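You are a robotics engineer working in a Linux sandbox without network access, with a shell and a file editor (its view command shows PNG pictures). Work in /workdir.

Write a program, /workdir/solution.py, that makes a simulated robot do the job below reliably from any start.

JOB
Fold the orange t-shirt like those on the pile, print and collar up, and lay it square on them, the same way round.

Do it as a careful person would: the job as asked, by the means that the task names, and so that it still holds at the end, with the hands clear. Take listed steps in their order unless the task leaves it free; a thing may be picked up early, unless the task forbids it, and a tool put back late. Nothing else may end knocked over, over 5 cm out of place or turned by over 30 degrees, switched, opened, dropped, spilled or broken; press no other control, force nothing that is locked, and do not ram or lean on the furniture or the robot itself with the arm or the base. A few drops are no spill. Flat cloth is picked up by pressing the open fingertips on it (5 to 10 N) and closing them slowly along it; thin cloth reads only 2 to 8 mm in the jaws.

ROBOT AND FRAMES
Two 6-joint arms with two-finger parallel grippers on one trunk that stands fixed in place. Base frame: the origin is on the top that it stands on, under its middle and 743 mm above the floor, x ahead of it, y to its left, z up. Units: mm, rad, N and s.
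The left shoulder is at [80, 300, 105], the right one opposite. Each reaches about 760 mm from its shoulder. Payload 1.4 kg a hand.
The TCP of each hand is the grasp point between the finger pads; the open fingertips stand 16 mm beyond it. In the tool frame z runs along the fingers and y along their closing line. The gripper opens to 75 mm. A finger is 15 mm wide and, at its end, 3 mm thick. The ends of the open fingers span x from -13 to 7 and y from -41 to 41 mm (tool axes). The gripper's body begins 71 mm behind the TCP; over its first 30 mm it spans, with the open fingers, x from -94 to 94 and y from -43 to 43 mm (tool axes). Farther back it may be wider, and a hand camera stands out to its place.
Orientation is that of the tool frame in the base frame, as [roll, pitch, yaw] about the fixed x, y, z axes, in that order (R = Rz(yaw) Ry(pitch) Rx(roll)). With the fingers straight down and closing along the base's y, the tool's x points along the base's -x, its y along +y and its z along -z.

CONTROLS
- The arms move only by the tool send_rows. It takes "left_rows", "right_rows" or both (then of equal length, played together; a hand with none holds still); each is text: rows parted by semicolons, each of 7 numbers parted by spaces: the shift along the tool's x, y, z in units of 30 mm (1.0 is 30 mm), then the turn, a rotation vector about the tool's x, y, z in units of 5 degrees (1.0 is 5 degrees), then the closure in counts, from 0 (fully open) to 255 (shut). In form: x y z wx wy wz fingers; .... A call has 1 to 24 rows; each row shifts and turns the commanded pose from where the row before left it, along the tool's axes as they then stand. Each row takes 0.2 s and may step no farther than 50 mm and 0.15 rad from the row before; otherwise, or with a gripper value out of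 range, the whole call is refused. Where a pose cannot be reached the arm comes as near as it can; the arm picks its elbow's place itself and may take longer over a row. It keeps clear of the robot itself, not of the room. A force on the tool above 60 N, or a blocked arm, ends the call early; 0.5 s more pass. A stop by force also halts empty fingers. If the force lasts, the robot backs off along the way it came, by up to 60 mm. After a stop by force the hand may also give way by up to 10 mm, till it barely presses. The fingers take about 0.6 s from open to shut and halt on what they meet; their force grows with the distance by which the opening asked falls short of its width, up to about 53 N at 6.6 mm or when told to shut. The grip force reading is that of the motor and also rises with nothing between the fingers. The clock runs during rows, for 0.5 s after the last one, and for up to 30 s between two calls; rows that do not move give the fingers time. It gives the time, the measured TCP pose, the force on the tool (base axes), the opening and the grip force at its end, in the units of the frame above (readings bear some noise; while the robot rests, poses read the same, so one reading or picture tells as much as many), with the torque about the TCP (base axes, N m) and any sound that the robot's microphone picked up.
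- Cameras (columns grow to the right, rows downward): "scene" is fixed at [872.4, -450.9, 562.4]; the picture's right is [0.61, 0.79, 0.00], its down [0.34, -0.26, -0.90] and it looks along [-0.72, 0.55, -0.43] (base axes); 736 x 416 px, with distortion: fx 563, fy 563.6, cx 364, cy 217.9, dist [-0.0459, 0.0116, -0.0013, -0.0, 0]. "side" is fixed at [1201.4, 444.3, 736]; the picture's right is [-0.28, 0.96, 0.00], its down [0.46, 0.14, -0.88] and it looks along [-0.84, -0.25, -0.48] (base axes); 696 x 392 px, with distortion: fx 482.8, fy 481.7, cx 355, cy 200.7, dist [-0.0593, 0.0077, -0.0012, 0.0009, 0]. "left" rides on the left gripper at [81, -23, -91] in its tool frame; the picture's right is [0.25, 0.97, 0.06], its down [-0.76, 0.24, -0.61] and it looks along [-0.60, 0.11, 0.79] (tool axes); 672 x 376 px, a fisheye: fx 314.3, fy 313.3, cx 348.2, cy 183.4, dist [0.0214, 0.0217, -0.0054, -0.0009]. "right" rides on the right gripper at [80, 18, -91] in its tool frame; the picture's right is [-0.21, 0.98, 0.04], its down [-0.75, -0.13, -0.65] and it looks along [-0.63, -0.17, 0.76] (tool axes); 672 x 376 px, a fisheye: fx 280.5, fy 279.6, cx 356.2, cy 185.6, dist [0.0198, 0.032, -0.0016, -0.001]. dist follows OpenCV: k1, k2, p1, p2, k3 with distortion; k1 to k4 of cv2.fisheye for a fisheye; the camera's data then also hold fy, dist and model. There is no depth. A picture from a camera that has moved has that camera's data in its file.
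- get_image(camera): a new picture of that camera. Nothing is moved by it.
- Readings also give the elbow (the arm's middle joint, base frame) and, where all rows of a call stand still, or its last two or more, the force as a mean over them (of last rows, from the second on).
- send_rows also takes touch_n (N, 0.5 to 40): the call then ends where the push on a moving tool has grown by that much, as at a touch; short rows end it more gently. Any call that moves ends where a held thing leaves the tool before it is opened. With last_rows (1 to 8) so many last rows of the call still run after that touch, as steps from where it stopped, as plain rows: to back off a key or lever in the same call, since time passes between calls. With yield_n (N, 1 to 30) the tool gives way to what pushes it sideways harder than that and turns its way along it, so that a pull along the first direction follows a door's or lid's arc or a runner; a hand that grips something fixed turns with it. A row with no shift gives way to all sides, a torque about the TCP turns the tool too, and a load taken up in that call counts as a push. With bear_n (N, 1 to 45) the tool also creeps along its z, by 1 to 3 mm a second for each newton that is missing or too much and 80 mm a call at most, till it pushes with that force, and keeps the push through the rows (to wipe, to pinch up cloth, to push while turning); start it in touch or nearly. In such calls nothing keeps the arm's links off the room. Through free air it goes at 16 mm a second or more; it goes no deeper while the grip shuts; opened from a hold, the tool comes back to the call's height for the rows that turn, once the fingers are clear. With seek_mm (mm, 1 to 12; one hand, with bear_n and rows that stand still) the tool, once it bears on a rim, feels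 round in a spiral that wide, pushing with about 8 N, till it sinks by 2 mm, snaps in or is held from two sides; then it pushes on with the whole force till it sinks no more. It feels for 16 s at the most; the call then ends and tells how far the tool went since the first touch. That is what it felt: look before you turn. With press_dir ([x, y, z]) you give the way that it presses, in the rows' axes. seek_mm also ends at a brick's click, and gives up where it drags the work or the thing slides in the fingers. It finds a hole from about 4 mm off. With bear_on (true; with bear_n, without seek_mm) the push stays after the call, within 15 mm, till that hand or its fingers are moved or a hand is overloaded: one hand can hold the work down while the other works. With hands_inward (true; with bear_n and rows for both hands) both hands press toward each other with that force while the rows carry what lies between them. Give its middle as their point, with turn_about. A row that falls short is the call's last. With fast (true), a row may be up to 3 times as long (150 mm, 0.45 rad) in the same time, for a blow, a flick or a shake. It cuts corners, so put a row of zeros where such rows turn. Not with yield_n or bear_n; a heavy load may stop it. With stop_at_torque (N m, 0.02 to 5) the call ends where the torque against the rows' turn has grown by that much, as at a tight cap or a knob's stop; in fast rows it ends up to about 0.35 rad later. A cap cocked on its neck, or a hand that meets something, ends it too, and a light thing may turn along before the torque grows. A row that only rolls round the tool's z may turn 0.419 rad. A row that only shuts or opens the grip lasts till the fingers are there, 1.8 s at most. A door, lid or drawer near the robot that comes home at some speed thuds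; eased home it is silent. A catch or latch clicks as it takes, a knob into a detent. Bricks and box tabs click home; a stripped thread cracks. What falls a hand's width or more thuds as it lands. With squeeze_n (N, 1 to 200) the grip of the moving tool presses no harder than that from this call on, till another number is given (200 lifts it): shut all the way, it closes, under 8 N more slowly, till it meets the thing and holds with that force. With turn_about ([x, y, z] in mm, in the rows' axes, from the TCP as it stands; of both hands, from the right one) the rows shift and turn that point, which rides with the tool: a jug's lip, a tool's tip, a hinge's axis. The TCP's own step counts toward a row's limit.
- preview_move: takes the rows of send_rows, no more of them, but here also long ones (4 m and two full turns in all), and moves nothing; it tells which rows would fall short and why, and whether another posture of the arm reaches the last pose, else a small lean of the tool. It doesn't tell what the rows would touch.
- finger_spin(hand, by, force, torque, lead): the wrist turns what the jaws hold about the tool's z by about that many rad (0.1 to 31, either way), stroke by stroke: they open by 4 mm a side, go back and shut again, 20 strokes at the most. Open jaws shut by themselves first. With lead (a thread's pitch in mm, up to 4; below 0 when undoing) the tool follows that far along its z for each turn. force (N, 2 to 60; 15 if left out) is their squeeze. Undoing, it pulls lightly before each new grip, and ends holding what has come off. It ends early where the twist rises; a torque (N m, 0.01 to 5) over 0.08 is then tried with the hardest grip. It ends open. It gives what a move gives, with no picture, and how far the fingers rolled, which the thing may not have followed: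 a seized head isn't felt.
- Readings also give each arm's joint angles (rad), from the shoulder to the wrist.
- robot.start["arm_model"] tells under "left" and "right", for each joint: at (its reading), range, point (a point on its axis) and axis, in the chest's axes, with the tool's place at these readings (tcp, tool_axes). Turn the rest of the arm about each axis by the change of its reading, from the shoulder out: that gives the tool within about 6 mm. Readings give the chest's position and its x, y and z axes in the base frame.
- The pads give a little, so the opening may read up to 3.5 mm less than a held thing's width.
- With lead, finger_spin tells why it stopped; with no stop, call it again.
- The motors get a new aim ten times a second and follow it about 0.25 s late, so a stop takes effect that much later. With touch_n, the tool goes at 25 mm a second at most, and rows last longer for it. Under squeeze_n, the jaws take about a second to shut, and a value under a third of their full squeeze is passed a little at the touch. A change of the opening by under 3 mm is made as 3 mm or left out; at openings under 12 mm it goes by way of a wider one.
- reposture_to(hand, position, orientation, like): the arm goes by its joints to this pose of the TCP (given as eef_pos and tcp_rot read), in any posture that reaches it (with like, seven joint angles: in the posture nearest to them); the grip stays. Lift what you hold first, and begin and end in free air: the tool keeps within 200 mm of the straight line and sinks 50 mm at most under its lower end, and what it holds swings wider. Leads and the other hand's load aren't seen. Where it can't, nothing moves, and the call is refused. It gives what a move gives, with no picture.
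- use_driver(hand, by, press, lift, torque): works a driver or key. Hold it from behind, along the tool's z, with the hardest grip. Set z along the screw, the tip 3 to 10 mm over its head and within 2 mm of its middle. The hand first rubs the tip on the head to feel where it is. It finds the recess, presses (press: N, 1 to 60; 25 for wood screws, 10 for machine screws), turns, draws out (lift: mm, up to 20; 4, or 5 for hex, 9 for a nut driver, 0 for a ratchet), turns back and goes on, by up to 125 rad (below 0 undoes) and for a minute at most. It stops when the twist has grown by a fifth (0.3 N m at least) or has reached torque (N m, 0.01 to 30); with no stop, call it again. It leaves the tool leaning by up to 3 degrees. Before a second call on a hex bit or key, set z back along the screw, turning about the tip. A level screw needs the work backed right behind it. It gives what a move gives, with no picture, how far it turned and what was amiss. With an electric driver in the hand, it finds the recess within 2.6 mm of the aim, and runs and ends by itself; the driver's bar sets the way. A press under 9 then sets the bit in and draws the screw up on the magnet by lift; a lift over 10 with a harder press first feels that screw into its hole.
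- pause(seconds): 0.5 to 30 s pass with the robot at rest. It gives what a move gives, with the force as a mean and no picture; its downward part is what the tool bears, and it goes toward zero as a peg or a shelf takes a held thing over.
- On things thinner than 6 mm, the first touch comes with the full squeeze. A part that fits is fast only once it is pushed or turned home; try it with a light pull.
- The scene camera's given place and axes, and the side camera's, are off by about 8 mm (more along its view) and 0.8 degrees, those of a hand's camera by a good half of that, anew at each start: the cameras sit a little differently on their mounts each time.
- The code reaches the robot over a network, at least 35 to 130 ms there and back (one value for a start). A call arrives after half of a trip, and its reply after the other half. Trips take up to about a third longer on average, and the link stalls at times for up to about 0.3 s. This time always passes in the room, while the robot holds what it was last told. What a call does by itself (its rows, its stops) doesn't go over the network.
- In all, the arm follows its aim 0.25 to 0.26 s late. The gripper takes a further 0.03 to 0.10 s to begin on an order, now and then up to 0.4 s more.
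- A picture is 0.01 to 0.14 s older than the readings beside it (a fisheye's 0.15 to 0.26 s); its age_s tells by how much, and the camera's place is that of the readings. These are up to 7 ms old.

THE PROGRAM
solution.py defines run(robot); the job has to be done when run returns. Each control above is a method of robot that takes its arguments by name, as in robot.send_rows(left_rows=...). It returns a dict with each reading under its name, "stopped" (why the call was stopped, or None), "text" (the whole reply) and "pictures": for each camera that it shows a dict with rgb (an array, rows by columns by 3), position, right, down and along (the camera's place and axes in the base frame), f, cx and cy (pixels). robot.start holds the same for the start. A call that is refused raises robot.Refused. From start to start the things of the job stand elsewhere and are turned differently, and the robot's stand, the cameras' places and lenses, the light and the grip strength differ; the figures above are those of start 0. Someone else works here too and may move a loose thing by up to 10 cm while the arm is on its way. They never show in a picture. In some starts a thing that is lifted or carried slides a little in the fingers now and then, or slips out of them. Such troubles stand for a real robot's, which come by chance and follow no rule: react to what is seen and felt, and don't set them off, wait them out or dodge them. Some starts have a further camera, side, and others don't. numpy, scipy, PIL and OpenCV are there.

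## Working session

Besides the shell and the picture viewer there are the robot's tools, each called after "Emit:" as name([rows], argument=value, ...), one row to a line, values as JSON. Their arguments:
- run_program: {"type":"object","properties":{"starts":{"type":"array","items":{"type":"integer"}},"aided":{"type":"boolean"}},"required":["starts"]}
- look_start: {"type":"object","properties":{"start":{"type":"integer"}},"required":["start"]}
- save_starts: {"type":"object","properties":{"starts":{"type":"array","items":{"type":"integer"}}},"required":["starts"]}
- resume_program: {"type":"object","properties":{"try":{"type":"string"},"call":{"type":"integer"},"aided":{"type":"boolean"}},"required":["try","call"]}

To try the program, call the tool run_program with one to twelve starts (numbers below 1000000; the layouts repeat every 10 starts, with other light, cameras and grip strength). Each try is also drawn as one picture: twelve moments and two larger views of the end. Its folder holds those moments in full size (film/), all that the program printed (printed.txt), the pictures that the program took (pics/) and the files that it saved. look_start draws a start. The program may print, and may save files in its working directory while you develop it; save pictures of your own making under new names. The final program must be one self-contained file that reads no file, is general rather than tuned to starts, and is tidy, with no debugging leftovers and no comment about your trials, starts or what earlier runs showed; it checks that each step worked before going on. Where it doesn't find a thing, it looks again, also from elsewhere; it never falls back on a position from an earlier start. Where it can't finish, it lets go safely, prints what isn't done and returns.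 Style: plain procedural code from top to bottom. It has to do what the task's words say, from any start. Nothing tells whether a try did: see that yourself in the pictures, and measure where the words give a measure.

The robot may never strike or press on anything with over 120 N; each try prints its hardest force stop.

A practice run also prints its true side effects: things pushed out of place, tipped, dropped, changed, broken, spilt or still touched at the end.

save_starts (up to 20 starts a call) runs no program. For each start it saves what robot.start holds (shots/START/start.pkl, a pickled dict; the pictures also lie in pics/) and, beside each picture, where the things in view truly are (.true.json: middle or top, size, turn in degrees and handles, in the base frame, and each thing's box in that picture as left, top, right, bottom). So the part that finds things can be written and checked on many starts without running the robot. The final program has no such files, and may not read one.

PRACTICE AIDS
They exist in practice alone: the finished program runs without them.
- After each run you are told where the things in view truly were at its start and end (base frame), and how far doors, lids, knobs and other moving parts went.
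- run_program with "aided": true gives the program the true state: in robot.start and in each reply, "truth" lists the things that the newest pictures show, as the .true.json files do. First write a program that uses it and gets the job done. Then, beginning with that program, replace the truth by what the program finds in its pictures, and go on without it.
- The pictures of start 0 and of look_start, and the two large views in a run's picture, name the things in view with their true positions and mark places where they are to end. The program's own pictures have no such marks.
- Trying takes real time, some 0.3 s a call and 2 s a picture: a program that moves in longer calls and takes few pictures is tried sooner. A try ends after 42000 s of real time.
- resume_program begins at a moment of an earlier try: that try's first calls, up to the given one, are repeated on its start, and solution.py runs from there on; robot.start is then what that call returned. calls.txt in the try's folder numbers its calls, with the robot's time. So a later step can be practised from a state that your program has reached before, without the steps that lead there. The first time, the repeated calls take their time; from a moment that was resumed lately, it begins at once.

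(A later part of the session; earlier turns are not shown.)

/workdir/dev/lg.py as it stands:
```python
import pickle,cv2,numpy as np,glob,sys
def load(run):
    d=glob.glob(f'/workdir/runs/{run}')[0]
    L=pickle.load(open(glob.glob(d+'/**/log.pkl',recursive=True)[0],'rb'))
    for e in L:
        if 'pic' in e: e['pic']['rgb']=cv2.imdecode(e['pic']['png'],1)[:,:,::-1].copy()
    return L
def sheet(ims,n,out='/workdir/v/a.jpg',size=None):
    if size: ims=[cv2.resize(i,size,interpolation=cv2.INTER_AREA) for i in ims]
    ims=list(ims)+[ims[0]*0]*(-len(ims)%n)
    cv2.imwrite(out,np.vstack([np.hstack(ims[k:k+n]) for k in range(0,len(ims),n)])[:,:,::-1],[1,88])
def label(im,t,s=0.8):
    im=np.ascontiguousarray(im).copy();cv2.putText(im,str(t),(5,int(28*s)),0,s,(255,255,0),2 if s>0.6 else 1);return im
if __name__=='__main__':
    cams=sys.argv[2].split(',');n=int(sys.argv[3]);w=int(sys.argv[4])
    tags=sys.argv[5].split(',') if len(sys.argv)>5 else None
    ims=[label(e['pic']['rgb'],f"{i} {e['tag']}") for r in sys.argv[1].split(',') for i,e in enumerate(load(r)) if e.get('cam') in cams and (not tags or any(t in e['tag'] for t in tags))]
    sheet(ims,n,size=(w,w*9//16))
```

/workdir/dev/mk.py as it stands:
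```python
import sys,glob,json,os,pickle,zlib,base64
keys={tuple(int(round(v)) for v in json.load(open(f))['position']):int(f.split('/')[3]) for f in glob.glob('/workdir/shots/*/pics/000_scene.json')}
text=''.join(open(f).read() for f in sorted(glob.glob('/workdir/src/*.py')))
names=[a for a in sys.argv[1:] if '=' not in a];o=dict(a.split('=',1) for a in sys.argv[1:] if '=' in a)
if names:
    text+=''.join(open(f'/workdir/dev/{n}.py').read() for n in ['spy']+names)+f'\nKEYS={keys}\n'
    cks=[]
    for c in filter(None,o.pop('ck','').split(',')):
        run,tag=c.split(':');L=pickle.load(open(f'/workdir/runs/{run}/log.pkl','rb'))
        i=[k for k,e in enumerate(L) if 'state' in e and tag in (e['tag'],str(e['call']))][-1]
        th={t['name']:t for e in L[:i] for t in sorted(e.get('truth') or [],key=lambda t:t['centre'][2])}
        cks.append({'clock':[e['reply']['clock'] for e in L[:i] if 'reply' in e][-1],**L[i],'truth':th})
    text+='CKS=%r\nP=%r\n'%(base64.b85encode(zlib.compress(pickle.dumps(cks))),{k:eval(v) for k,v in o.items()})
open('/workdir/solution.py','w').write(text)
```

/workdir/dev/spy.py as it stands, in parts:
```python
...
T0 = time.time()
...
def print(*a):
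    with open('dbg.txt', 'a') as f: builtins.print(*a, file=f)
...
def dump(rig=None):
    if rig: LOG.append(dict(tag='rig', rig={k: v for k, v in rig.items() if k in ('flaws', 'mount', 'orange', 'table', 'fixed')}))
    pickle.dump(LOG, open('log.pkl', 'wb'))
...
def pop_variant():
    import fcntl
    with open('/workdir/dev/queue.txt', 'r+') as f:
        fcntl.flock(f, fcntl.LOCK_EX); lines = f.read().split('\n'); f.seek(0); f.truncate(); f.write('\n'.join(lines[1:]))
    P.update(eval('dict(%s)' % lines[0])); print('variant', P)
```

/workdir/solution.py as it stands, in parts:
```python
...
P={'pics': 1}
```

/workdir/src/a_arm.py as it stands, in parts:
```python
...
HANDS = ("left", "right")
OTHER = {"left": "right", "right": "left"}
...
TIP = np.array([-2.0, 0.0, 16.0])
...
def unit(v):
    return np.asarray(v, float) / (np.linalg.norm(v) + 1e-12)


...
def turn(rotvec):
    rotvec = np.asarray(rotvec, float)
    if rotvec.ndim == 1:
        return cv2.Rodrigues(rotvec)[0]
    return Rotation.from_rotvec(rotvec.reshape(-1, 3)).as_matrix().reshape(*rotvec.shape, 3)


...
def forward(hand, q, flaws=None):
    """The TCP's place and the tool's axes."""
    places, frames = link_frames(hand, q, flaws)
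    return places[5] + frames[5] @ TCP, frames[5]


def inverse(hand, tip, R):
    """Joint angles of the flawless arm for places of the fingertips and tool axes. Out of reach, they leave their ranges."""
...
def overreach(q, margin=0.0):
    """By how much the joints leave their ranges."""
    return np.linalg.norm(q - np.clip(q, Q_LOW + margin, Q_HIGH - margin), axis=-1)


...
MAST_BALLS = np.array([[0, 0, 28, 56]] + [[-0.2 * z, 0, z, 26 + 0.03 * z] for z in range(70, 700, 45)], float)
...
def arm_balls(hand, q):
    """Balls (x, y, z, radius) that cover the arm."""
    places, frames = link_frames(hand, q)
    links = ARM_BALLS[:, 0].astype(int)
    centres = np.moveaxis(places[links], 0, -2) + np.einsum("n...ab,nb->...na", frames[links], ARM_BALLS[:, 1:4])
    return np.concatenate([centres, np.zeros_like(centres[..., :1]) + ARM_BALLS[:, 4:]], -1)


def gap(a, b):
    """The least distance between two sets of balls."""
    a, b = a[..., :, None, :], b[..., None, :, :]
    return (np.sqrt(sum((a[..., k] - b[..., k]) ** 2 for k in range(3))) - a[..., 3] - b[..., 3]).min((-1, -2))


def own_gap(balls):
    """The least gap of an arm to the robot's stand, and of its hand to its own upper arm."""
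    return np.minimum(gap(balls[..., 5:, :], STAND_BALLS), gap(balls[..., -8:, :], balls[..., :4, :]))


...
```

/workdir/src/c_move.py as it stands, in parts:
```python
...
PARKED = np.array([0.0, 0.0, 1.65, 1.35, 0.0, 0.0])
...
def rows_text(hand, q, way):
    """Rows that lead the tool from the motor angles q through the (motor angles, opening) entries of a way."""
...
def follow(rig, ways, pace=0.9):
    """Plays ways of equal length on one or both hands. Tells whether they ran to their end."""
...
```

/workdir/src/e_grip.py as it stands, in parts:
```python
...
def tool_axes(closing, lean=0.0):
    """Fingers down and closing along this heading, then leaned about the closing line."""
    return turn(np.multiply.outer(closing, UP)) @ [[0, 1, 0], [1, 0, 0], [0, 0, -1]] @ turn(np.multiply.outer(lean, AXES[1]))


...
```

Emit:
run_program(starts=[4,14,24,34,1,11,21,8,18,28,2,7], aided=true)

```text
start 4: the program ran to its end; ended at 393 s after 304 calls; force stops 0; side effects: none; picture: runs/018_start4/film.png
truly, at the start (base frame, mm): orange club t-shirt middle [327.0, -59.0, -1.0], its own corners (two of the hem, then the upper outer ends) [[504.0, -242.0, -1.0], [205.0, -282.0, -1.0], [86.0, 11.0, 0.0], [542.0, 72.0, 0.0]], the middle of its top edge [304.0, 120.0, -1.0], 100% lying open; shirt basket middle [671.0, 164.0, 30.0], turned 9.0 degrees; folded club t-shirt middle [671.0, -139.0, 38.0]; folded club t-shirt middle [666.0, -138.0, 19.0]; shirt board middle [667.0, -137.0, 3.0], turned 31.0 degrees
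truly, at the end (base frame, mm): orange club t-shirt middle [638.0, -82.0, 60.0], its own corners (two of the hem, then the upper outer ends) [[573.0, -28.0, 72.0], [576.0, 52.0, 41.0], [653.0, -15.0, 39.0], [647.0, -73.0, 54.0]], the middle of its top edge [550.0, -91.0, 30.0], 27% lying open; folded club t-shirt middle [671.0, -140.0, 37.0]; folded club t-shirt middle [666.0, -138.0, 18.0]; shirt basket middle [671.0, 164.0, 30.0], turned 9.0 degrees; shirt board middle [667.0, -137.0, 3.0], turned 31.0 degrees

start 14: the program ran to its end; ended at 429 s after 335 calls; force stops 0; side effects: none; picture: runs/018_start14/film.png
truly, at the start (base frame, mm): orange club t-shirt middle [327.0, -59.0, -1.0], its own corners (two of the hem, then the upper outer ends) [[504.0, -242.0, -1.0], [205.0, -282.0, -1.0], [86.0, 11.0, 0.0], [542.0, 72.0, 0.0]], the middle of its top edge [304.0, 120.0, -1.0], 100% lying open; shirt basket middle [671.0, 164.0, 30.0], turned 9.0 degrees; folded club t-shirt middle [671.0, -139.0, 38.0]; folded club t-shirt middle [666.0, -138.0, 19.0]; shirt board middle [667.0, -137.0, 3.0], turned 31.0 degrees
truly, at the end (base frame, mm): orange club t-shirt middle [410.0, 103.0, 4.0], its own corners (two of the hem, then the upper outer ends) [[545.0, -8.0, -1.0], [363.0, -77.0, 8.0], [452.0, 178.0, 10.0], [569.0, 152.0, 3.0]], the middle of its top edge [395.0, 266.0, -1.0], 60% lying open; folded club t-shirt middle [671.0, -139.0, 38.0]; folded club t-shirt middle [666.0, -138.0, 19.0]; shirt board middle [667.0, -137.0, 3.0], turned 31.0 degrees; shirt basket middle [671.0, 164.0, 30.0], turned 9.0 degrees
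e 1212, in make_room
    raise Unfinished("the shirt cannot be brought within reach")
<run_path>.Unfinished: the shirt cannot be brought within reach

start 24: the program ran to its end; ended at 418 s after 304 calls; force stops 0; side effects: none; picture: runs/018_start24/film.png
truly, at the start (base frame, mm): orange club t-shirt middle [327.0, -59.0, -1.0], its own corners (two of the hem, then the upper outer ends) [[504.0, -242.0, -1.0], [205.0, -282.0, -1.0], [86.0, 11.0, 0.0], [542.0, 72.0, 0.0]], the middle of its top edge [304.0, 120.0, -1.0], 100% lying open; shirt basket middle [671.0, 164.0, 30.0], turned 9.0 degrees; folded club t-shirt middle [671.0, -139.0, 38.0]; folded club t-shirt middle [666.0, -138.0, 19.0]; shirt board middle [667.0, -137.0, 3.0], turned 31.0 degrees
truly, at the end (base frame, mm): orange club t-shirt middle [439.0, 100.0, 19.0], its own corners (two of the hem, then the upper outer ends) [[421.0, -37.0, 13.0], [351.0, 11.0, 16.0], [484.0, 156.0, 1.0], [397.0, 152.0, 28.0]], the middle of its top edge [360.0, 164.0, 2.0], 30% lying open; shirt basket middle [671.0, 164.0, 30.0], turned 9.0 degrees; folded club t-shirt middle [671.0, -139.0, 38.0]; folded club t-shirt middle [666.0, -138.0, 19.0]; shirt board middle [667.0, -137.0, 3.0], turned 31.0 degrees
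^^^^^^^^
  File "solution.py", line 638, in look
    raise Unfinished("the %s arm is blocked" % hand)
<run_path>.Unfinished: the right arm is blocked

start 34: the program ran to its end; ended at 388 s after 296 calls; force stops 0; side effects: none; picture: runs/018_start34/film.png
truly, at the start (base frame, mm): orange club t-shirt middle [327.0, -59.0, -1.0], its own corners (two of the hem, then the upper outer ends) [[504.0, -242.0, -1.0], [205.0, -282.0, -1.0], [86.0, 11.0, 0.0], [542.0, 72.0, 0.0]], the middle of its top edge [304.0, 120.0, -1.0], 100% lying open; shirt basket middle [671.0, 164.0, 30.0], turned 9.0 degrees; folded club t-shirt middle [671.0, -139.0, 38.0]; folded club t-shirt middle [666.0, -138.0, 19.0]; shirt board middle [667.0, -137.0, 3.0], turned 31.0 degrees
truly, at the end (base frame, mm): orange club t-shirt middle [343.0, 39.0, 5.0], its own corners (two of the hem, then the upper outer ends) [[541.0, 9.0, 14.0], [521.0, -31.0, 13.0], [243.0, 73.0, 19.0], [237.0, 16.0, 9.0]], the middle of its top edge [171.0, 87.0, -1.0], 48% lying open; shirt basket middle [671.0, 164.0, 30.0], turned 9.0 degrees; folded club t-shirt middle [671.0, -139.0, 38.0]; folded club t-shirt middle [666.0, -138.0, 19.0]; shirt board middle [667.0, -137.0, 3.0], turned 31.0 degrees
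e 1212, in make_room
    raise Unfinished("the shirt cannot be brought within reach")
<run_path>.Unfinished: the shirt cannot be brought within reach

start 1: the program ran to its end; ended at 21 s after 18 calls; force stops 0; side effects: none; picture: runs/018_start1/film.png
truly, at the start (base frame, mm): orange club t-shirt middle [317.0, 246.0, -3.0], its own corners (two of the hem, then the upper outer ends) [[100.0, 114.0, -4.0], [126.0, 414.0, -3.0], [438.0, 466.0, -2.0], [398.0, 7.0, -2.0]], the middle of its top edge [497.0, 230.0, -4.0], 100% lying open; folded club t-shirt middle [428.0, 577.0, 35.0]; folded club t-shirt middle [425.0, 574.0, 16.0]; shirt board middle [425.0, 575.0, 0.0], turned 84.0 degrees; shirt basket middle [119.0, 616.0, 27.0], turned 87.0 degrees
truly, at the end (base frame, mm): orange club t-shirt middle [317.0, 246.0, -3.0], its own corners (two of the hem, then the upper outer ends) [[100.0, 114.0, -4.0], [126.0, 414.0, -3.0], [438.0, 466.0, -2.0], [398.0, 7.0, -2.0]], the middle of its top edge [497.0, 230.0, -4.0], 100% lying open; folded club t-shirt middle [428.0, 577.0, 35.0]; folded club t-shirt middle [425.0, 574.0, 16.0]; shirt board middle [425.0, 575.0, 0.0], turned 84.0 degrees; shirt basket middle [119.0, 616.0, 27.0], turned 87.0 degrees
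^^^^^^^^
  File "solution.py", line 638, in look
    raise Unfinished("the %s arm is blocked" % hand)
<run_path>.Unfinished: the right arm is blocked

start 11: the program ran to its end; ended at 336 s after 253 calls; force stops 0; side effects: none; picture: runs/018_start11/film.png
truly, at the start (base frame, mm): orange club t-shirt middle [317.0, 246.0, -3.0], its own corners (two of the hem, then the upper outer ends) [[100.0, 114.0, -4.0], [126.0, 414.0, -3.0], [438.0, 466.0, -2.0], [398.0, 7.0, -2.0]], the middle of its top edge [497.0, 230.0, -4.0], 100% lying open; folded club t-shirt middle [428.0, 577.0, 35.0]; folded club t-shirt middle [425.0, 574.0, 16.0]; shirt board middle [425.0, 575.0, 0.0], turned 84.0 degrees; shirt basket middle [119.0, 616.0, 27.0], turned 87.0 degrees
truly, at the end (base frame, mm): orange club t-shirt middle [440.0, 2.0, 12.0], its own corners (two of the hem, then the upper outer ends) [[514.0, 79.0, 6.0], [531.0, -8.0, 6.0], [407.0, 39.0, 26.0], [458.0, 43.0, 9.0]], the middle of its top edge [501.0, 16.0, 13.0], 26% lying open; folded club t-shirt middle [429.0, 577.0, 35.0]; folded club t-shirt middle [425.0, 574.0, 16.0]; shirt board middle [425.0, 575.0, 0.0], turned 84.0 degrees; shirt basket middle [119.0, 616.0, 27.0], turned 87.0 degrees

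start 21: the program ran to its end; ended at 452 s after 353 calls; force stops 0; side effects: none; picture: runs/018_start21/film.png
truly, at the start (base frame, mm): orange club t-shirt middle [317.0, 246.0, -3.0], its own corners (two of the hem, then the upper outer ends) [[100.0, 114.0, -4.0], [126.0, 414.0, -3.0], [438.0, 466.0, -2.0], [398.0, 7.0, -2.0]], the middle of its top edge [497.0, 230.0, -4.0], 100% lying open; folded club t-shirt middle [428.0, 577.0, 35.0]; folded club t-shirt middle [425.0, 574.0, 16.0]; shirt board middle [425.0, 575.0, 0.0], turned 84.0 degrees; shirt basket middle [119.0, 616.0, 27.0], turned 87.0 degrees
truly, at the end (base frame, mm): orange club t-shirt middle [264.0, -143.0, 4.0], its own corners (two of the hem, then the upper outer ends) [[371.0, -190.0, -2.0], [258.0, -317.0, 18.0], [320.0, -79.0, 17.0], [408.0, -82.0, -4.0]], the middle of its top edge [277.0, 15.0, -4.0], 50% lying open; folded club t-shirt middle [428.0, 577.0, 35.0]; folded club t-shirt middle [425.0, 574.0, 16.0]; shirt board middle [425.0, 575.0, 0.0], turned 84.0 degrees; shirt basket middle [119.0, 616.0, 27.0], turned 87.0 degrees
e 1212, in make_room
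    raise Unfinished("the shirt cannot be brought within reach")
<run_path>.Unfinished: the shirt cannot be brought within reach

start 8: the program ran to its end; ended at 382 s after 287 calls; force stops 0; side effects: none; picture: runs/018_start8/film.png
truly, at the start (base frame, mm): orange club t-shirt middle [321.0, 184.0, -6.0], its own corners (two of the hem, then the upper outer ends) [[575.0, 197.0, -6.0], [409.0, -55.0, -6.0], [109.0, 47.0, -5.0], [363.0, 432.0, -5.0]], the middle of its top edge [170.0, 283.0, -6.0], 100% lying open; folded club t-shirt middle [587.0, 413.0, 33.0]; folded club t-shirt middle [583.0, 410.0, 14.0]; shirt board middle [583.0, 411.0, -2.0], turned 81.0 degrees; shirt basket middle [332.0, 605.0, 25.0], turned 64.0 degrees
truly, at the end (base frame, mm): orange club t-shirt middle [324.0, 65.0, -4.0], its own corners (two of the hem, then the upper outer ends) [[457.0, 258.0, -6.0], [524.0, 91.0, 8.0], [229.0, 48.0, 4.0], [156.0, 195.0, -4.0]], the middle of its top edge [176.0, -39.0, -6.0], 77% lying open; folded club t-shirt middle [587.0, 413.0, 33.0]; folded club t-shirt middle [583.0, 410.0, 14.0]; shirt board middle [583.0, 411.0, -2.0], turned 81.0 degrees; shirt basket middle [332.0, 605.0, 25.0], turned 64.0 degrees
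e 1212, in make_room
    raise Unfinished("the shirt cannot be brought within reach")
<run_path>.Unfinished: the shirt cannot be brought within reach

start 18: the program ran to its end; ended at 434 s after 327 calls; force stops 0; side effects: none; picture: runs/018_start18/film.png
truly, at the start (base frame, mm): orange club t-shirt middle [321.0, 184.0, -6.0], its own corners (two of the hem, then the upper outer ends) [[575.0, 197.0, -6.0], [409.0, -55.0, -6.0], [109.0, 47.0, -5.0], [363.0, 432.0, -5.0]], the middle of its top edge [170.0, 283.0, -6.0], 100% lying open; folded club t-shirt middle [587.0, 413.0, 33.0]; folded club t-shirt middle [583.0, 410.0, 14.0]; shirt board middle [583.0, 411.0, -2.0], turned 81.0 degrees; shirt basket middle [332.0, 605.0, 25.0], turned 64.0 degrees
truly, at the end (base frame, mm): orange club t-shirt middle [346.0, 144.0, -1.0], its own corners (two of the hem, then the upper outer ends) [[540.0, 101.0, 10.0], [515.0, 59.0, 7.0], [272.0, 218.0, 6.0], [237.0, 126.0, 16.0]], the middle of its top edge [181.0, 204.0, -6.0], 50% lying open; folded club t-shirt middle [587.0, 413.0, 33.0]; folded club t-shirt middle [583.0, 410.0, 14.0]; shirt board middle [583.0, 411.0, -2.0], turned 81.0 degrees; shirt basket middle [332.0, 605.0, 25.0], turned 64.0 degrees
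e 1212, in make_room
    raise Unfinished("the shirt cannot be brought within reach")
<run_path>.Unfinished: the shirt cannot be brought within reach

start 28: the program ran to its end; ended at 396 s after 297 calls; force stops 0; side effects: none; picture: runs/018_start28/film.png
truly, at the start (base frame, mm): orange club t-shirt middle [321.0, 184.0, -6.0], its own corners (two of the hem, then the upper outer ends) [[575.0, 197.0, -6.0], [409.0, -55.0, -6.0], [109.0, 47.0, -5.0], [363.0, 432.0, -5.0]], the middle of its top edge [170.0, 283.0, -6.0], 100% lying open; folded club t-shirt middle [587.0, 413.0, 33.0]; folded club t-shirt middle [583.0, 410.0, 14.0]; shirt board middle [583.0, 411.0, -2.0], turned 81.0 degrees; shirt basket middle [332.0, 605.0, 25.0], turned 64.0 degrees
truly, at the end (base frame, mm): orange club t-shirt middle [344.0, 137.0, -1.0], its own corners (two of the hem, then the upper outer ends) [[546.0, 107.0, 6.0], [515.0, 29.0, 11.0], [288.0, 221.0, 5.0], [244.0, 116.0, 17.0]], the middle of its top edge [174.0, 197.0, -6.0], 52% lying open; folded club t-shirt middle [587.0, 413.0, 33.0]; folded club t-shirt middle [583.0, 410.0, 14.0]; shirt board middle [583.0, 411.0, -2.0], turned 81.0 degrees; shirt basket middle [332.0, 605.0, 25.0], turned 64.0 degrees
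e 1212, in make_room
    raise Unfinished("the shirt cannot be brought within reach")
<run_path>.Unfinished: the shirt cannot be brought within reach

start 2: the program ran to its end; ended at 373 s after 294 calls; force stops 0; side effects: none; picture: runs/018_start2/film.png
truly, at the start (base frame, mm): orange club t-shirt middle [296.0, 81.0, -7.0], its own corners (two of the hem, then the upper outer ends) [[44.0, 112.0, -8.0], [250.0, 331.0, -8.0], [525.0, 177.0, 5.0], [211.0, -155.0, -6.0]], the middle of its top edge [427.0, -42.0, -8.0], 100% lying open; shirt basket middle [399.0, 475.0, 23.0], turned 19.0 degrees; folded club t-shirt middle [609.0, 242.0, 32.0]; folded club t-shirt middle [605.0, 241.0, 12.0]; shirt board middle [605.0, 242.0, -3.0], turned 58.0 degrees
truly, at the end (base frame, mm): orange club t-shirt middle [337.0, 26.0, -2.0], its own corners (two of the hem, then the upper outer ends) [[520.0, 107.0, 4.0], [532.0, 41.0, 11.0], [220.0, 48.0, 13.0], [254.0, -21.0, 8.0]], the middle of its top edge [165.0, -20.0, -8.0], 50% lying open; folded club t-shirt middle [609.0, 242.0, 32.0]; shirt basket middle [399.0, 475.0, 23.0], turned 19.0 degrees; folded club t-shirt middle [605.0, 241.0, 12.0]; shirt board middle [605.0, 242.0, -3.0], turned 58.0 degrees
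e 1212, in make_room
    raise Unfinished("the shirt cannot be brought within reach")
<run_path>.Unfinished: the shirt cannot be brought within reach

start 7: the program ran to its end; ended at 446 s after 345 calls; force stops 1, the hardest at 60 N; side effects: none; picture: runs/018_start7/film.png
truly, at the start (base frame, mm): orange club t-shirt middle [320.0, -131.0, -6.0], its own corners (two of the hem, then the upper outer ends) [[463.0, -337.0, 1.0], [166.0, -333.0, -7.0], [92.0, -26.0, -6.0], [551.0, -35.0, -5.0]], the middle of its top edge [323.0, 49.0, -7.0], 100% lying open; folded club t-shirt middle [581.0, -291.0, 32.0]; folded club t-shirt middle [578.0, -287.0, 13.0]; shirt board middle [580.0, -287.0, -3.0], turned -14.0 degrees; shirt basket middle [711.0, -37.0, 24.0], turned -10.0 degrees
truly, at the end (base frame, mm): orange club t-shirt middle [404.0, 104.0, 0.0], its own corners (two of the hem, then the upper outer ends) [[497.0, 213.0, 5.0], [571.0, 115.0, 7.0], [323.0, 112.0, 13.0], [318.0, 59.0, -1.0]], the middle of its top edge [257.0, 135.0, -7.0], 43% lying open; folded club t-shirt middle [581.0, -291.0, 32.0]; folded club t-shirt middle [578.0, -287.0, 13.0]; shirt board middle [580.0, -287.0, -3.0], turned -14.0 degrees; shirt basket middle [711.0, -37.0, 24.0], turned -10.0 degrees
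e 1212, in make_room
    raise Unfinished("the shirt cannot be brought within reach")
<run_path>.Unfinished: the shirt cannot be brought within reach
```

```bash
cd /workdir; cat runs/018_start1/dbg.txt | cut -c1-400 | head -8; cut -c1-260 runs/018_start34/dbg.txt | head -120; cd dev; python maps.py 018:4,24,34,11,18,28 12 165 "" h=0
```

```text
variant {'pics': 1, 'pace': 2, 'arch': 0.6, 'clamp': 35, 'over': 60, 'depth': 88}
NOTE 15 send_rows None ['right hand out of reach, approached as far as the arm can: row 2 (row 2: the arm would meet the other arm; short by 12.0 mm and 0.052 rad)']
NOTE 18 send_rows None ['right hand out of reach, approached as far as the arm can: row 1 (row 1: the arm would meet the other arm; short by 17.0 mm and 0.07 rad)']
Traceback (most recent call last):
  File "solution.py", line 1413, in run
    try: main(rig)
         ~~~~^^^^^
  File "solution.py", line 1475, in main
variant {'pics': 1, 'bite': 38, 'arch': 0.55, 'tilt': 1.4}
== pile seen call 67 clock 70.5 real 73
    (668,-139) 121 scale 1.0 size [202.42 179.37] top 57.42 peak 62.54 beyond 3.92 print 3066.75
== flat seen call 79 clock 82.6 real 87
    (323,-63) 97 scale 1.01 covered 0.98
    edges [[-151, -151, -151, -231, -157], [151, 149, 151, 229, 155]]
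CHECKPOINT flat 80
best place 1.3 (283,-3) 137 sca
best place 0.7 (243,16) 77 scal
best place 0.7 (243,16) 77 scal
choose 3.1 limit 1.0 None
choose 0.0 limit 4.0 ([np.float64(0.0)], {'left': (array([309.,  47.]), array([1., 0., 0.]), array([ 0.,  0., -1.])), 'right': (array([ 338., -174.]), array([0.38, 0.92, 0.  ]), array([ 0.,  0., -1.]))})
slide True
== slid seen call 98 clock 110.2 real 154
    (241,17) 72 scale 1.01 covered 0.98
    edges [[-147, -149, -151, -227, -153], [149, 147, 149, 229, 153]]
best place 0.4 (241,17) 72 scal
choose 0.2 limit 1.5 ([np.float64(0.2)], {'left': (array([468.,  39.]), array([ 0.65, -0.76,  0.  ]), array([ 0.,  0., -1.])), 'right': (array([ 309., -193.]), array([-1.  ,  0.01,  0.  ]), array([ 0.,  0., -1.]))})
== pinch True call 102 clock 120.4 real 188
    left [468.5  35.8  -3. ] off [15.9 -9.4 23.3] q [-0.66  0.84  1.05  1.17  0.03  1.71] F [1.3, -2.7, 7.1] w 3.0
    right [ 313.5 -192.     0.5] off [12.7  0.4 11.5] q [ 0.54  0.18  2.08  0.86  0.   -1.09] F [1.9, 0.2, 7.7] w 3.0
== lead True call 103 clock 122.0 real 207
    left [435.8  50.5  55.6] off [-0.5  1.7 -4.6] q [-0.72  0.43  1.54  0.88 -0.06  1.66] F [0.9, -1.6, -0.6] w 3.0
    right [ 300.2 -190.3   18.7] off [ 0.3 -0.  -1.1] q [ 0.7   0.    2.23  0.75  0.21 -0.94] F [0.0, -0.5, -0.2] w 2.6
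== lead True call 106 clock 124.7 real 238
    left [254.6 103.8  23.1] off [ 3.1 -3.7  5.7] q [-1.44 -0.11  2.85 -0.23 -0.86  1.14] F [-1.0, 1.0, 5.7] w 2.6
    right [ 247.3 -173.6   18.2] off [-0.4  0.1  0.8] q [ 1.35  0.16  2.48  0.63  0.99 -0.21] F [0.1, 0.5, -0.6] w 2.6
NOTE 109 send_rows None ['left hand out of reach, approached as far as the arm can: row 6 (row 6: the arm would meet the other arm; short by 23.0 mm and 0.052 rad)', 'right hand out of reach, approached as far as the arm can: row 6 (row 6: the arm would meet t
== fold seen call 124 clock 143.5 real 294
    (241,13) 72 scale 1.01 covered 0.95
    edges [[-93, -85, -79, -73, -79], [149, 151, 151, 227, 155]]
best place 1.1 (341,-6) 92 scal
choose 12.5 limit 1.3 None
choose 0.0 limit 4.0 ([np.float64(0.0)], {'left': (array([275., 121.]), array([1., 0., 0.]), array([ 0.,  0., -1.])), 'right': (array([209., -93.]), array([0.71, 0.71, 0.  ]), array([ 0.,  0., -1.]))})
slide True
== slid seen call 142 clock 170.4 real 363
    (341,-3) 98 scale 1.01 covered 0.95
    edges [[-91, -85, -79, -73, -81], [149, 151, 151, 227, 157]]
best place 0.9 (361,-43) 88 sca
choose 1.4 limit 2.2 ([np.float64(1.4)], {'left': (array([121.,  51.]), array([0.53, 0.85, 0.  ]), array([ 0.,  0., -1.])), 'right': (array([ 241., -202.]), array([0.73, 0.68, 0.  ]), array([ 0.,  0., -1.]))})
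== pinch True call 146 clock 180.3 real 405
    left [118.6  48.7   2.1] off [ -3.9 -11.1  12.2] q [-1.24  0.12  2.12  0.82  0.04 -0.75] F [-0.9, -1.7, 9.9] w 3.0
    right [ 236.8 -206.4    0.5] off [0.  2.  8.9] q [ 0.31 -0.09  2.37  0.87  0.01  1.06] F [-0.9, -1.0, 8.4] w 2.2
== lead True call 147 clock 181.7 real 420
    left [154.3  57.5  61.5] off [ 0.8  0.9 -1.1] q [-0.98  0.17  1.87  1.13  0.25 -0.49] F [-1.9, 1.2, -0.8] w 3.0
    right [ 251.1 -200.    20.9] off [0.7 0.7 0.1] q [ 0.29  0.16  2.07  1.14 -0.03  1.03] F [-1.9, -0.7, -0.7] w 2.2
== lead True call 150 clock 184.3 real 449
    left [348.7  84.1  24.7] off [ 3.9 -2.3 -2.5] q [-0.39  0.87  1.13  1.47  0.58  0.07] F [-3.0, 1.3, 0.0] w 3.0
    right [ 308.9 -191.6   17.7] off [1.2 0.2 0.6] q [ 0.2   0.66  1.53  1.49 -0.13  0.97] F [-0.9, 0.3, 0.2] w 2.2
== fold seen call 166 clock 200.7 real 486
    (335,-10) 99 scale 1.01 covered 0.81
    edges [[-89, -87, -79, -75, -75], [73, 71, 67, 63, 63]]
CHECKPOINT strip 167
best place 2.4 (335,29) 159 sca
choose 3.9 limit 2.7 None
choose 0.0 limit 4.0 ([np.float64(0.0)], {'left': (array([318., 100.]), array([0., 1., 0.]), array([ 0.,  0., -1.])), 'right': (array([ 353., -120.]), array([-0.71,  0.71,  0.  ]), array([ 0.,  0., -1.]))})
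slide True
== slid seen call 185 clock 230.8 real 611
    (347,42) 165 scale 1.01 covered 0.8
    edges [[-67, -71, -71, -71, -73], [91, 85, 77, 69, 65]]
best place 1.8 (347,22) 155 sca
choose 1.6 limit 2.9 None
choose 0.0 limit 4.0 ([np.float64(0.0)], {'left': (array([239.,  71.]), array([-0.92,  0.38,  0.  ]), array([ 0.,  0., -1.])), 'right': (array([455.,  14.]), array([-0.71, -0.71,  0.  ]), array([ 0.,  0., -1.]))})
NOTE 191 send_rows None ['right hand out of reach, approached as far as the arm can: row 2 (row 2: the arm would meet the other arm; short by 11.0 mm and 0.017 rad)']
slide False
== slid seen call 205 clock 256.0 real 633
    (344,31) 162 scale 1.01 covered 0.8
    edges [[-87, -87, -81, -77, -75], [71, 69, 67, 63, 61]]
best place 1.5 (344,31) 162 sca
choose 1.5 limit 5.8 None
choose 0.0 limit 4.0 ([np.float64(0.0)], {'left': (array([238.,  66.]), array([1., 0., 0.]), array([ 0.,  0., -1.])), 'right': (array([451.,  -2.]), array([0.92, 0.38, 0.  ]), array([ 0.,  0., -1.]))})
slide True
== slid seen call 224 clock 286.6 real 712
    (343,31) 162 scale 1.01 covered 0.8
    edges [[-89, -89, -83, -79, -77], [69, 69, 65, 61, 61]]
best place 1.6 (343,31) 162 sca
choose 1.5 limit 10.8 None
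choose 0.0 limit 4.0 ([np.float64(0.0)], {'left': (array([238.,  65.]), array([1., 0., 0.]), array([ 0.,  0., -1.])), 'right': (array([450.,  -3.]), array([0.92, 0.38, 0.  ]), array([ 0.,  0., -1.]))})
slide True
== slid seen call 242 clock 311.4 real 785
    (343,30) 162 scale 1.01 covered 0.8
    edges [[-89, -89, -83, -79, -77], [69, 69, 65, 61, 61]]
best place 1.7 (343,30) 162 sca
choose 1.6 limit 17.9 None
choose 0.0 limit 4.0 ([np.float64(0.0)], {'left': (array([237.,  65.]), array([1., 0., 0.]), array([ 0.,  0., -1.])), 'right': (array([450.,  -4.]), array([0.92, 0.38, 0.  ]), array([ 0.,  0., -1.]))})
slide True
== slid seen call 260 clock 336.5 real 856
    (346,42) 164 scale 1.01 covered 0.8
    edges [[-69, -71, -71, -71, -73], [89, 85, 77, 69, 67]]
best place 1.8 (346,42) 164 sca
choose 1.6 limit 26.9 None
choose 0.0 limit 4.0 ([np.float64(0.0)], {'left': (array([239.,  72.]), array([1., 0., 0.]), array([ 0.,  0., -1.])), 'right': (array([454.,  14.]), array([0.92, 0.38, 0.  ]), array([ 0.,  0., -1.]))})
slide True
== slid seen call 278 clock 362.1 real 935
    (345,37) 163 scale 1.01 covered 0.8
    edges [[-77, -79, -75, -73, -75], [83, 79, 73, 65, 63]]
best place 1.8 (345,37) 163 sca
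choose 1.7 limit 38.0 None
choose 0.0 limit 4.0 ([np.float64(0.0)], {'left': (array([238.,  68.]), array([1., 0., 0.]), array([ 0.,  0., -1.])), 'right': (array([453.,   7.]), array([0.92, 0.38, 0.  ]), array([ 0.,  0., -1.]))})
slide True
== slid seen call 296 clock 387.7 real 1012
    (343,31) 162 scale 1.01 covered 0.8
    edges [[-89, -89, -83, -79, -75], [69, 69, 65, 61, 61]]
Traceback (most recent call last):
  File "solution.py", line 1413, in run
    try: main(rig)
         ~~~~^^^^^
  File "solution.py", line 1475, in main
    stack(rig, fold_half(rig, fold_sides(rig, find_things(rig))))
               ~~~~~~~~~^^^^^^^^^^^^^^^^^^^^^^^^^^^^^^^^^^^^^^^^
  File "solution.py", line 1446, in g
    r = f(*a, **k)
  File "solution.py", line 1264, in fold_half
    shirt, plan = make_room(rig, shirt, lambda placed: half_grips(rig, placed), see_shirt)
                  ~~~~~~~~~^^^^^^^^^^^^^^^^^^^^^^^^^^^^^^^^^^^^^^^^^^^^^^^^^^^^^^^^^^^^^^^
  File "solution.py", line 1212, in make_room
    raise Unfinished("the shirt cannot be brought within reach")
<run_path>.Unfinished: the shirt cannot be brought within reach
```

View /workdir/v/a.jpg

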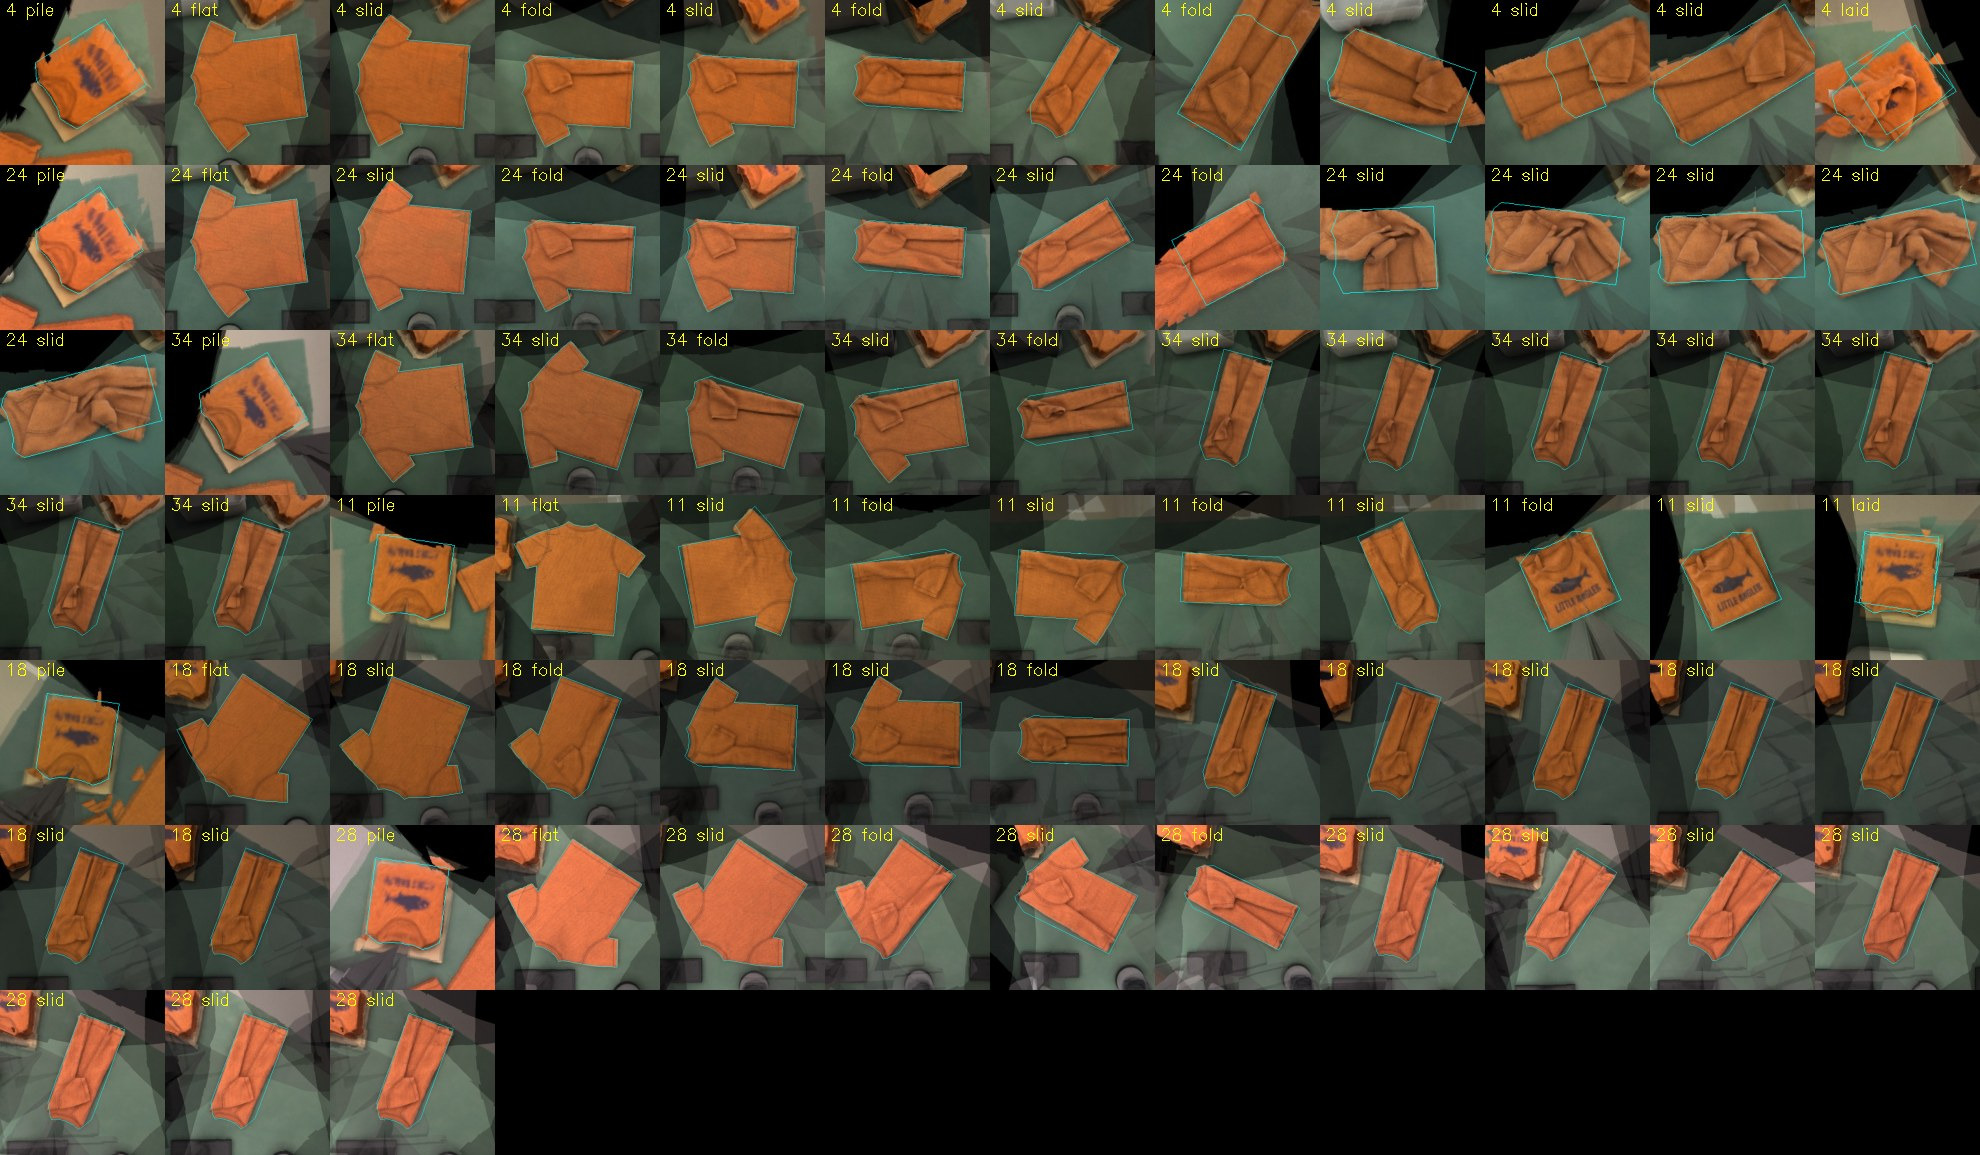

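```bash
cd /workdir; sed -n '/CHECKPOINT strip/,$p' runs/018_start11/dbg.txt | sed 's/array//g;s/np.float64//g' | cut -c1-300; for s in 4 24; do echo == $s;  sed -n '/CHECKPOINT strip/,/CHECKPOINT packet/p' runs/018_start$s/dbg.txt | sed 's/array//g;s/np.float64//g' | cut -c1-330 | sed -n 9,16p; done; grep -h NOTE runs/018_*/dbg.txt | sed 's/out of reach, approached as far as the arm can//g' | cut -c1-170 | head -40
```

```text
CHECKPOINT strip 168
best place 2.3 (337,14) -152 sc
choose 6.1 limit 2.6 None
choose 0.0 limit 4.0 ([(0.0)], {'right': (([353., -55.]), ([-0.38,  0.92,  0.  ]), ([ 0.,  0., -1.])), 'left': (([362., 164.]), ([0.38, 0.92, 0.  ]), ([ 0.,  0., -1.]))})
slide True
== slid seen call 186 clock 243.2 real 611
    (337,17) -156 scale 1.0 covered 0.89
    edges [[-87, -91, -83, -81, -81], [85, 87, 83, 79, 73]]
best place 1.8 (337,17) -156 sc
choose 1.8 limit 3.1 ([(1.9)], {'left': (([168.,  10.]), ([0.92, 0.39, 0.  ]), ([ 0.15, -0.36, -0.92])), 'right': (([ 208., -103.]), ([0.92, 0.39, 0.  ]), ([-0.22,  0.52, -0.83]))})
== pinch True call 190 clock 253.2 real 662
    left [166.6   9.8   0.7] off [  5.5 -22.1  20.1] q [-1.21  0.    2.28  0.46  0.01 -0.09] F [-2.6, 0.0, 8.0] w 3.1
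    right [ 205.8 -103.2   -2. ] off [ 0.  14.6 19.9] q [ 0.33  0.05  2.5   0.64 -0.61  1.53] F [0.0, -1.3, 9.2] w 3.2
== lead True call 191 clock 254.7 real 684
    left [211.5  29.   88.6] off [3.5 1.9 0.5] q [-0.9  -0.06  1.98  0.86  0.32  0.12] F [-1.8, 0.2, -0.9] w 3.1
    right [251.3 -84.4  93.2] off [1.1 1.  0.5] q [ 0.35  0.17  1.94  1.26 -0.59  1.54] F [-1.4, -1.2, -0.1] w 3.2
== lead True call 194 clock 257.3 real 718
    left [439.8 128.2  32.8] off [1.1 2.2 1.7] q [-0.13  0.92  0.99  1.49  0.84  0.79] F [-0.2, 0.1, 0.9] w 3.1
    right [492.   20.   32.8] off [-1.1  1.2  1.7] q [ 0.34  1.21  0.59  1.46 -0.82  2.  ] F [1.2, 0.4, 0.6] w 3.1
== fold seen call 207 clock 270.0 real 757
    (427,53) 23 scale 1.0 size [189.79 180.86] top 30.34 peak 39.04 beyond 5.61 print 2612.25
CHECKPOINT packet 208
hold {'hand': 'left', 'side': 1, 'flip': 3.141592653589793, 'skew': 0, 'out': 1.5707963267948966, 'at': ([20.  , 12.43]), 'cost': (0.0)}
best place 1.1 (427,-6) 23 scal
choose 14.2 limit 1.4 None
choose 0.0 limit 4.0 ([(0.0)], {'left': (([427.,  54.]), ([-0.38,  0.92,  0.  ]), ([ 0.,  0., -1.]))})
slide True
== slid seen call 223 clock 292.6 real 828
    (425,0) 24 scale 1.0 size [186.59 178.17] top 29.52 peak 35.47 beyond 4.29 print 2133.0
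best place 0.6 (465,0) 24 scale
choose 0.1 limit 1.9 ([(0.1)], {'left': (([401., 104.]), ([ 0.11, -0.24,  0.96]), ([ 0.39, -0.88, -0.27])), 'right': (([452., -59.]), ([-0.91, -0.41,  0.  ]), ([-0.16,  0.36, -0.92]))})
CHECKPOINT scoop 225
== scooped call 231 clock 309.0 real 932
    left [443.1  18.6  26.5] off [3.3 1.4 0.9] q [-0.45  0.5   2.52 -1.11  0.67  1.74] F [-0.2, 0.1, 0.0] w 14.8
== above call 237 clock 319.6 real 992
    left [404.5 598.1 173.9] off [1.2 1.  3.1] q [ 0.34  0.26  1.96 -0.11 -1.01  1.04] F [-0.3, -0.7, -0.7] w 14.8
== laid call 242 clock 324.2 real 1000
    left [386.7 480.7 156.1] off [ 0.1  1.4 -1.5] q [ 0.02  0.21  1.97  0.46 -1.23  0.47] F [1.0, 1.1, 0.0] w 60.1
== laid seen call 251 clock 333.3 real 1010
    (427,574) 175 scale 1.0 size [186.09 170.65] top 63.2 peak 67.88 beyond 3.53 print 2625.75
== 4
best place 1.9 (316,-23) 149 sc
choose 1.9 limit 3.2 ([(1.9)], {'left': (([209., 110.]), ([-0.97,  0.23,  0.  ]), ([-0.16, -0.7 , -0.7 ])), 'right': (([147.,   6.]), ([-0.86,  0.51,  0.  ]), ([ 0.1 ,  0.17, -0.98]))})
== pinch False call 187 clock 237.7 real 602
    left [209.7 112.1  14.4] off [  7.4 -11.5  36.2] q [-0.17 -0.01  2.65  0.5   0.83 -1.56] F [-7.6, 8.2, 35.1] w 0.0
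    right [142.7   7.9   4.1] off [-0.9 14.8 16.9] q [1.3  0.23 1.98 0.71 0.04 0.2 ] F [-1.2, 1.4, 8.0] w 5.0
== fold seen call 216 clock 268.8 real 654
    (272,0) -30 scale 1.0 size [281.18 168.19] top 25.37 peak 32.27 beyond 109.92 print 351.0
CHECKPOINT packet 217
== 24
best place 2.5 (339,-8) 151 sca
choose 3.0 limit 3.8 ([(3.0)], {'left': (([224., 166.]), ([-0.75,  0.66,  0.  ]), ([-0.48, -0.54, -0.7 ])), 'right': (([121., 103.]), ([-0.24,  0.97,  0.  ]), ([ 0.19,  0.05, -0.98]))})
== pinch False call 187 clock 250.2 real 588
    left [223.6 170.5  12.2] off [-8.2 -6.1 36.9] q [-0.05  0.41  2.16  1.09  0.59 -0.77] F [-2.5, 0.5, 18.0] w 0.0
    right [118.9 107.2   2.1] off [-0.1 17.5 22.7] q [1.42 0.55 1.53 0.94 0.18 1.1 ] F [-1.0, 0.9, 8.9] w 3.7
== fold seen call 198 clock 262.8 real 624
    (304,-80) -61 scale 1.0 size [221.15 171.18] top 26.03 peak 35.27 beyond 130.64 print 202.5
CHECKPOINT packet 199
NOTE 15 send_rows None ['right hand : row 2 (row 2: the arm would meet the other arm; short by 12.0 mm and 0.052 rad)']
NOTE 18 send_rows None ['right hand : row 1 (row 1: the arm would meet the other arm; short by 17.0 mm and 0.07 rad)']
NOTE 111 send_rows None ["left hand : row 2 (row 2: the arm would meet the robot's body; short by 9.0 mm and 0.035 rad)"]
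NOTE 103 send_rows stopped in row 4 (right hand): the held thing left the tool; the commanded pose is now the measured one ['stopped in row 4 (right hand): the held thing
NOTE 208 send_rows stopped in row 1 (left hand): the arm was blocked (arm near the other arm); the commanded pose is now the measured one ['left hand : row 1 (row 1: the 
NOTE 211 send_rows None ['left hand : row 1 (row 1: the arm would meet the other arm; short by 15.0 mm and 0.122 rad)', 'stops so far: 1']
NOTE 214 send_rows None ['stops so far: 1']
NOTE 217 send_rows None ['stops so far: 1']
NOTE 220 send_rows None ['stops so far: 1']
NOTE 223 send_rows None ['stops so far: 1']
NOTE 226 send_rows None ['stops so far: 1']
NOTE 229 send_rows None ['stops so far: 1']
NOTE 232 send_rows None ['stops so far: 1']
NOTE 235 send_rows None ['stops so far: 1']
NOTE 239 send_rows None ['stops so far: 1']
NOTE 240 send_rows None ['stops so far: 1']
NOTE 241 send_rows None ['stops so far: 1']
NOTE 242 send_rows None ['stops so far: 1']
NOTE 243 send_rows None ['stops so far: 1']
NOTE 244 send_rows None ['stops so far: 1']
NOTE 247 send_rows None ['stops so far: 1']
NOTE 250 send_rows None ['stops so far: 1']
NOTE 253 send_rows None ['stops so far: 1']
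NOTE 257 send_rows None ['stops so far: 1']
NOTE 258 send_rows None ['stops so far: 1']
NOTE 259 send_rows None ['stops so far: 1']
NOTE 260 send_rows None ['stops so far: 1']
NOTE 261 send_rows None ['stops so far: 1']
NOTE 262 send_rows None ['stops so far: 1']
NOTE 265 send_rows None ['stops so far: 1']
NOTE 268 send_rows None ['stops so far: 1']
NOTE 271 send_rows None ['stops so far: 1']
NOTE 275 send_rows None ['stops so far: 1']
NOTE 276 send_rows None ['stops so far: 1']
NOTE 277 send_rows None ['stops so far: 1']
NOTE 278 send_rows None ['stops so far: 1']
NOTE 279 send_rows None ['stops so far: 1']
NOTE 280 send_rows None ['stops so far: 1']
NOTE 283 send_rows None ['stops so far: 1']
NOTE 286 send_rows None ['stops so far: 1']
```

```bash
cd /workdir/dev; python lg.py 018_start11 scene,side,left 4 480 lead,scooped,above
```

```text
(no output)
```

View /workdir/v/a.jpg

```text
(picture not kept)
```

```bash
cd /workdir/dev; cat > g1.py <<'E'
from off import *
rng=np.random.default_rng(1)
def randR(n,maxlean=1.1):
    a=rng.uniform(0,2*np.pi,n);l=maxlean*np.sqrt(rng.uniform(0,1,n))
    return turn(np.c_[np.cos(a),np.sin(a),0*a]*l[:,None])@tool_axes(rng.uniform(0,2*np.pi,n),np.zeros(n))
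def poses(hand,n,lo,hi):
    tip=rng.uniform(lo,hi,(n,3));R=randR(n);q=inverse(hand,tip,R);ok=overreach(q,.05)==0
    return q[ok]
S=[]
def pathok(st):
    ways={h:np.linspace(PARKED,st[h],25) for h in HANDS};B={h:arm_balls(h,w) for h,w in ways.items()}
    return gap(*B.values()).min()>50 and min(own_gap(b).min() for b in B.values())>45
t0=time.time()
for kind,N in (('low',1700),('any',700),('mast',800)):
    Q={h:poses(h,40000,*{'low':([130,-220,0],[520,220,100]),'any':([100,-350,0],[550,350,400]),'mast':([-50,-150,0],[220,150,350])}[kind]) for h in HANDS}
    if kind=='mast': Q={h:np.r_[q,poses(h,40000,[40,-130,0],[200,130,40])] for h,q in Q.items()}
    n=0
    while n<N:
        h=HANDS[rng.integers(2)];o=OTHER[h]
        q=Q[h][rng.integers(len(Q[h]))];qo=Q[o][rng.integers(len(Q[o]))]
        if kind=='mast' or kind=='any' and rng.random()<.3: qo=np.r_[PARKED[:5],rng.uniform(-1.9,1.9)]
        other=MAST_BALLS if kind=='mast' else arm_balls(o,qo);b=arm_balls(h,q)
        if not -30<gap(b,other)<-15: continue
        D=np.linalg.norm(b[:,None,:3]-other[None,:,:3],axis=2)-b[:,None,3]-other[None,:,3];i,j=np.unravel_index(D.argmin(),D.shape)
        p,R=forward(h,q);tips=p+R@TIP+np.linspace(105,0,16)[:,None]*unit(b[i,:3]-other[j,:3])
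        way=inverse(h,tips,np.array([R]*16))
        if overreach(way,.02).max()>0 or not pathok({h:way[0],o:qo}): continue
        if kind!='mast' and own_gap(arm_balls(h,way)).min()<45: continue
        S.append((kind,h,way,qo));n+=1
    print(kind,time.time()-t0)
pickle.dump(S,open('guard_in.pkl','wb'))
E
python g1.py
cat > e10.py <<'E'

def main(rig):
    pop_variant(); S = pickle.load(open('/workdir/dev/guard_in.pkl', 'rb')); out = {}
    follow(rig, {h: [(PARKED, 55)] for h in HANDS})
    for i in range(P['k'], len(S), 4):
        kind, h, way, qo = S[i]; o = OTHER[h]; w = (55, 55, 0)[i % 3]
        rows = {h + '_rows': rows_text(h, PARKED, [(q, w) for q in [*np.linspace(PARKED, way[0], 10)[1:-1], *way]]), o + '_rows': rows_text(o, PARKED, [(q, w) for q in [*np.linspace(PARKED, qo, 10)[1:-1], *[qo] * 16]])}
        try: out[i] = rig['robot'].preview_move(**rows)['text']
        except Exception as e: out[i] = 'ERR ' + str(e)
        if time.time() - T0 > 900: break
    pickle.dump(out, open('guard.pkl', 'wb'))
E
printf 'k=0\nk=1\nk=2\nk=3\n' > queue.txt; python mk.py e10
```

```text
low 24.183181762695312
any 41.602790117263794
mast 44.96938920021057
```

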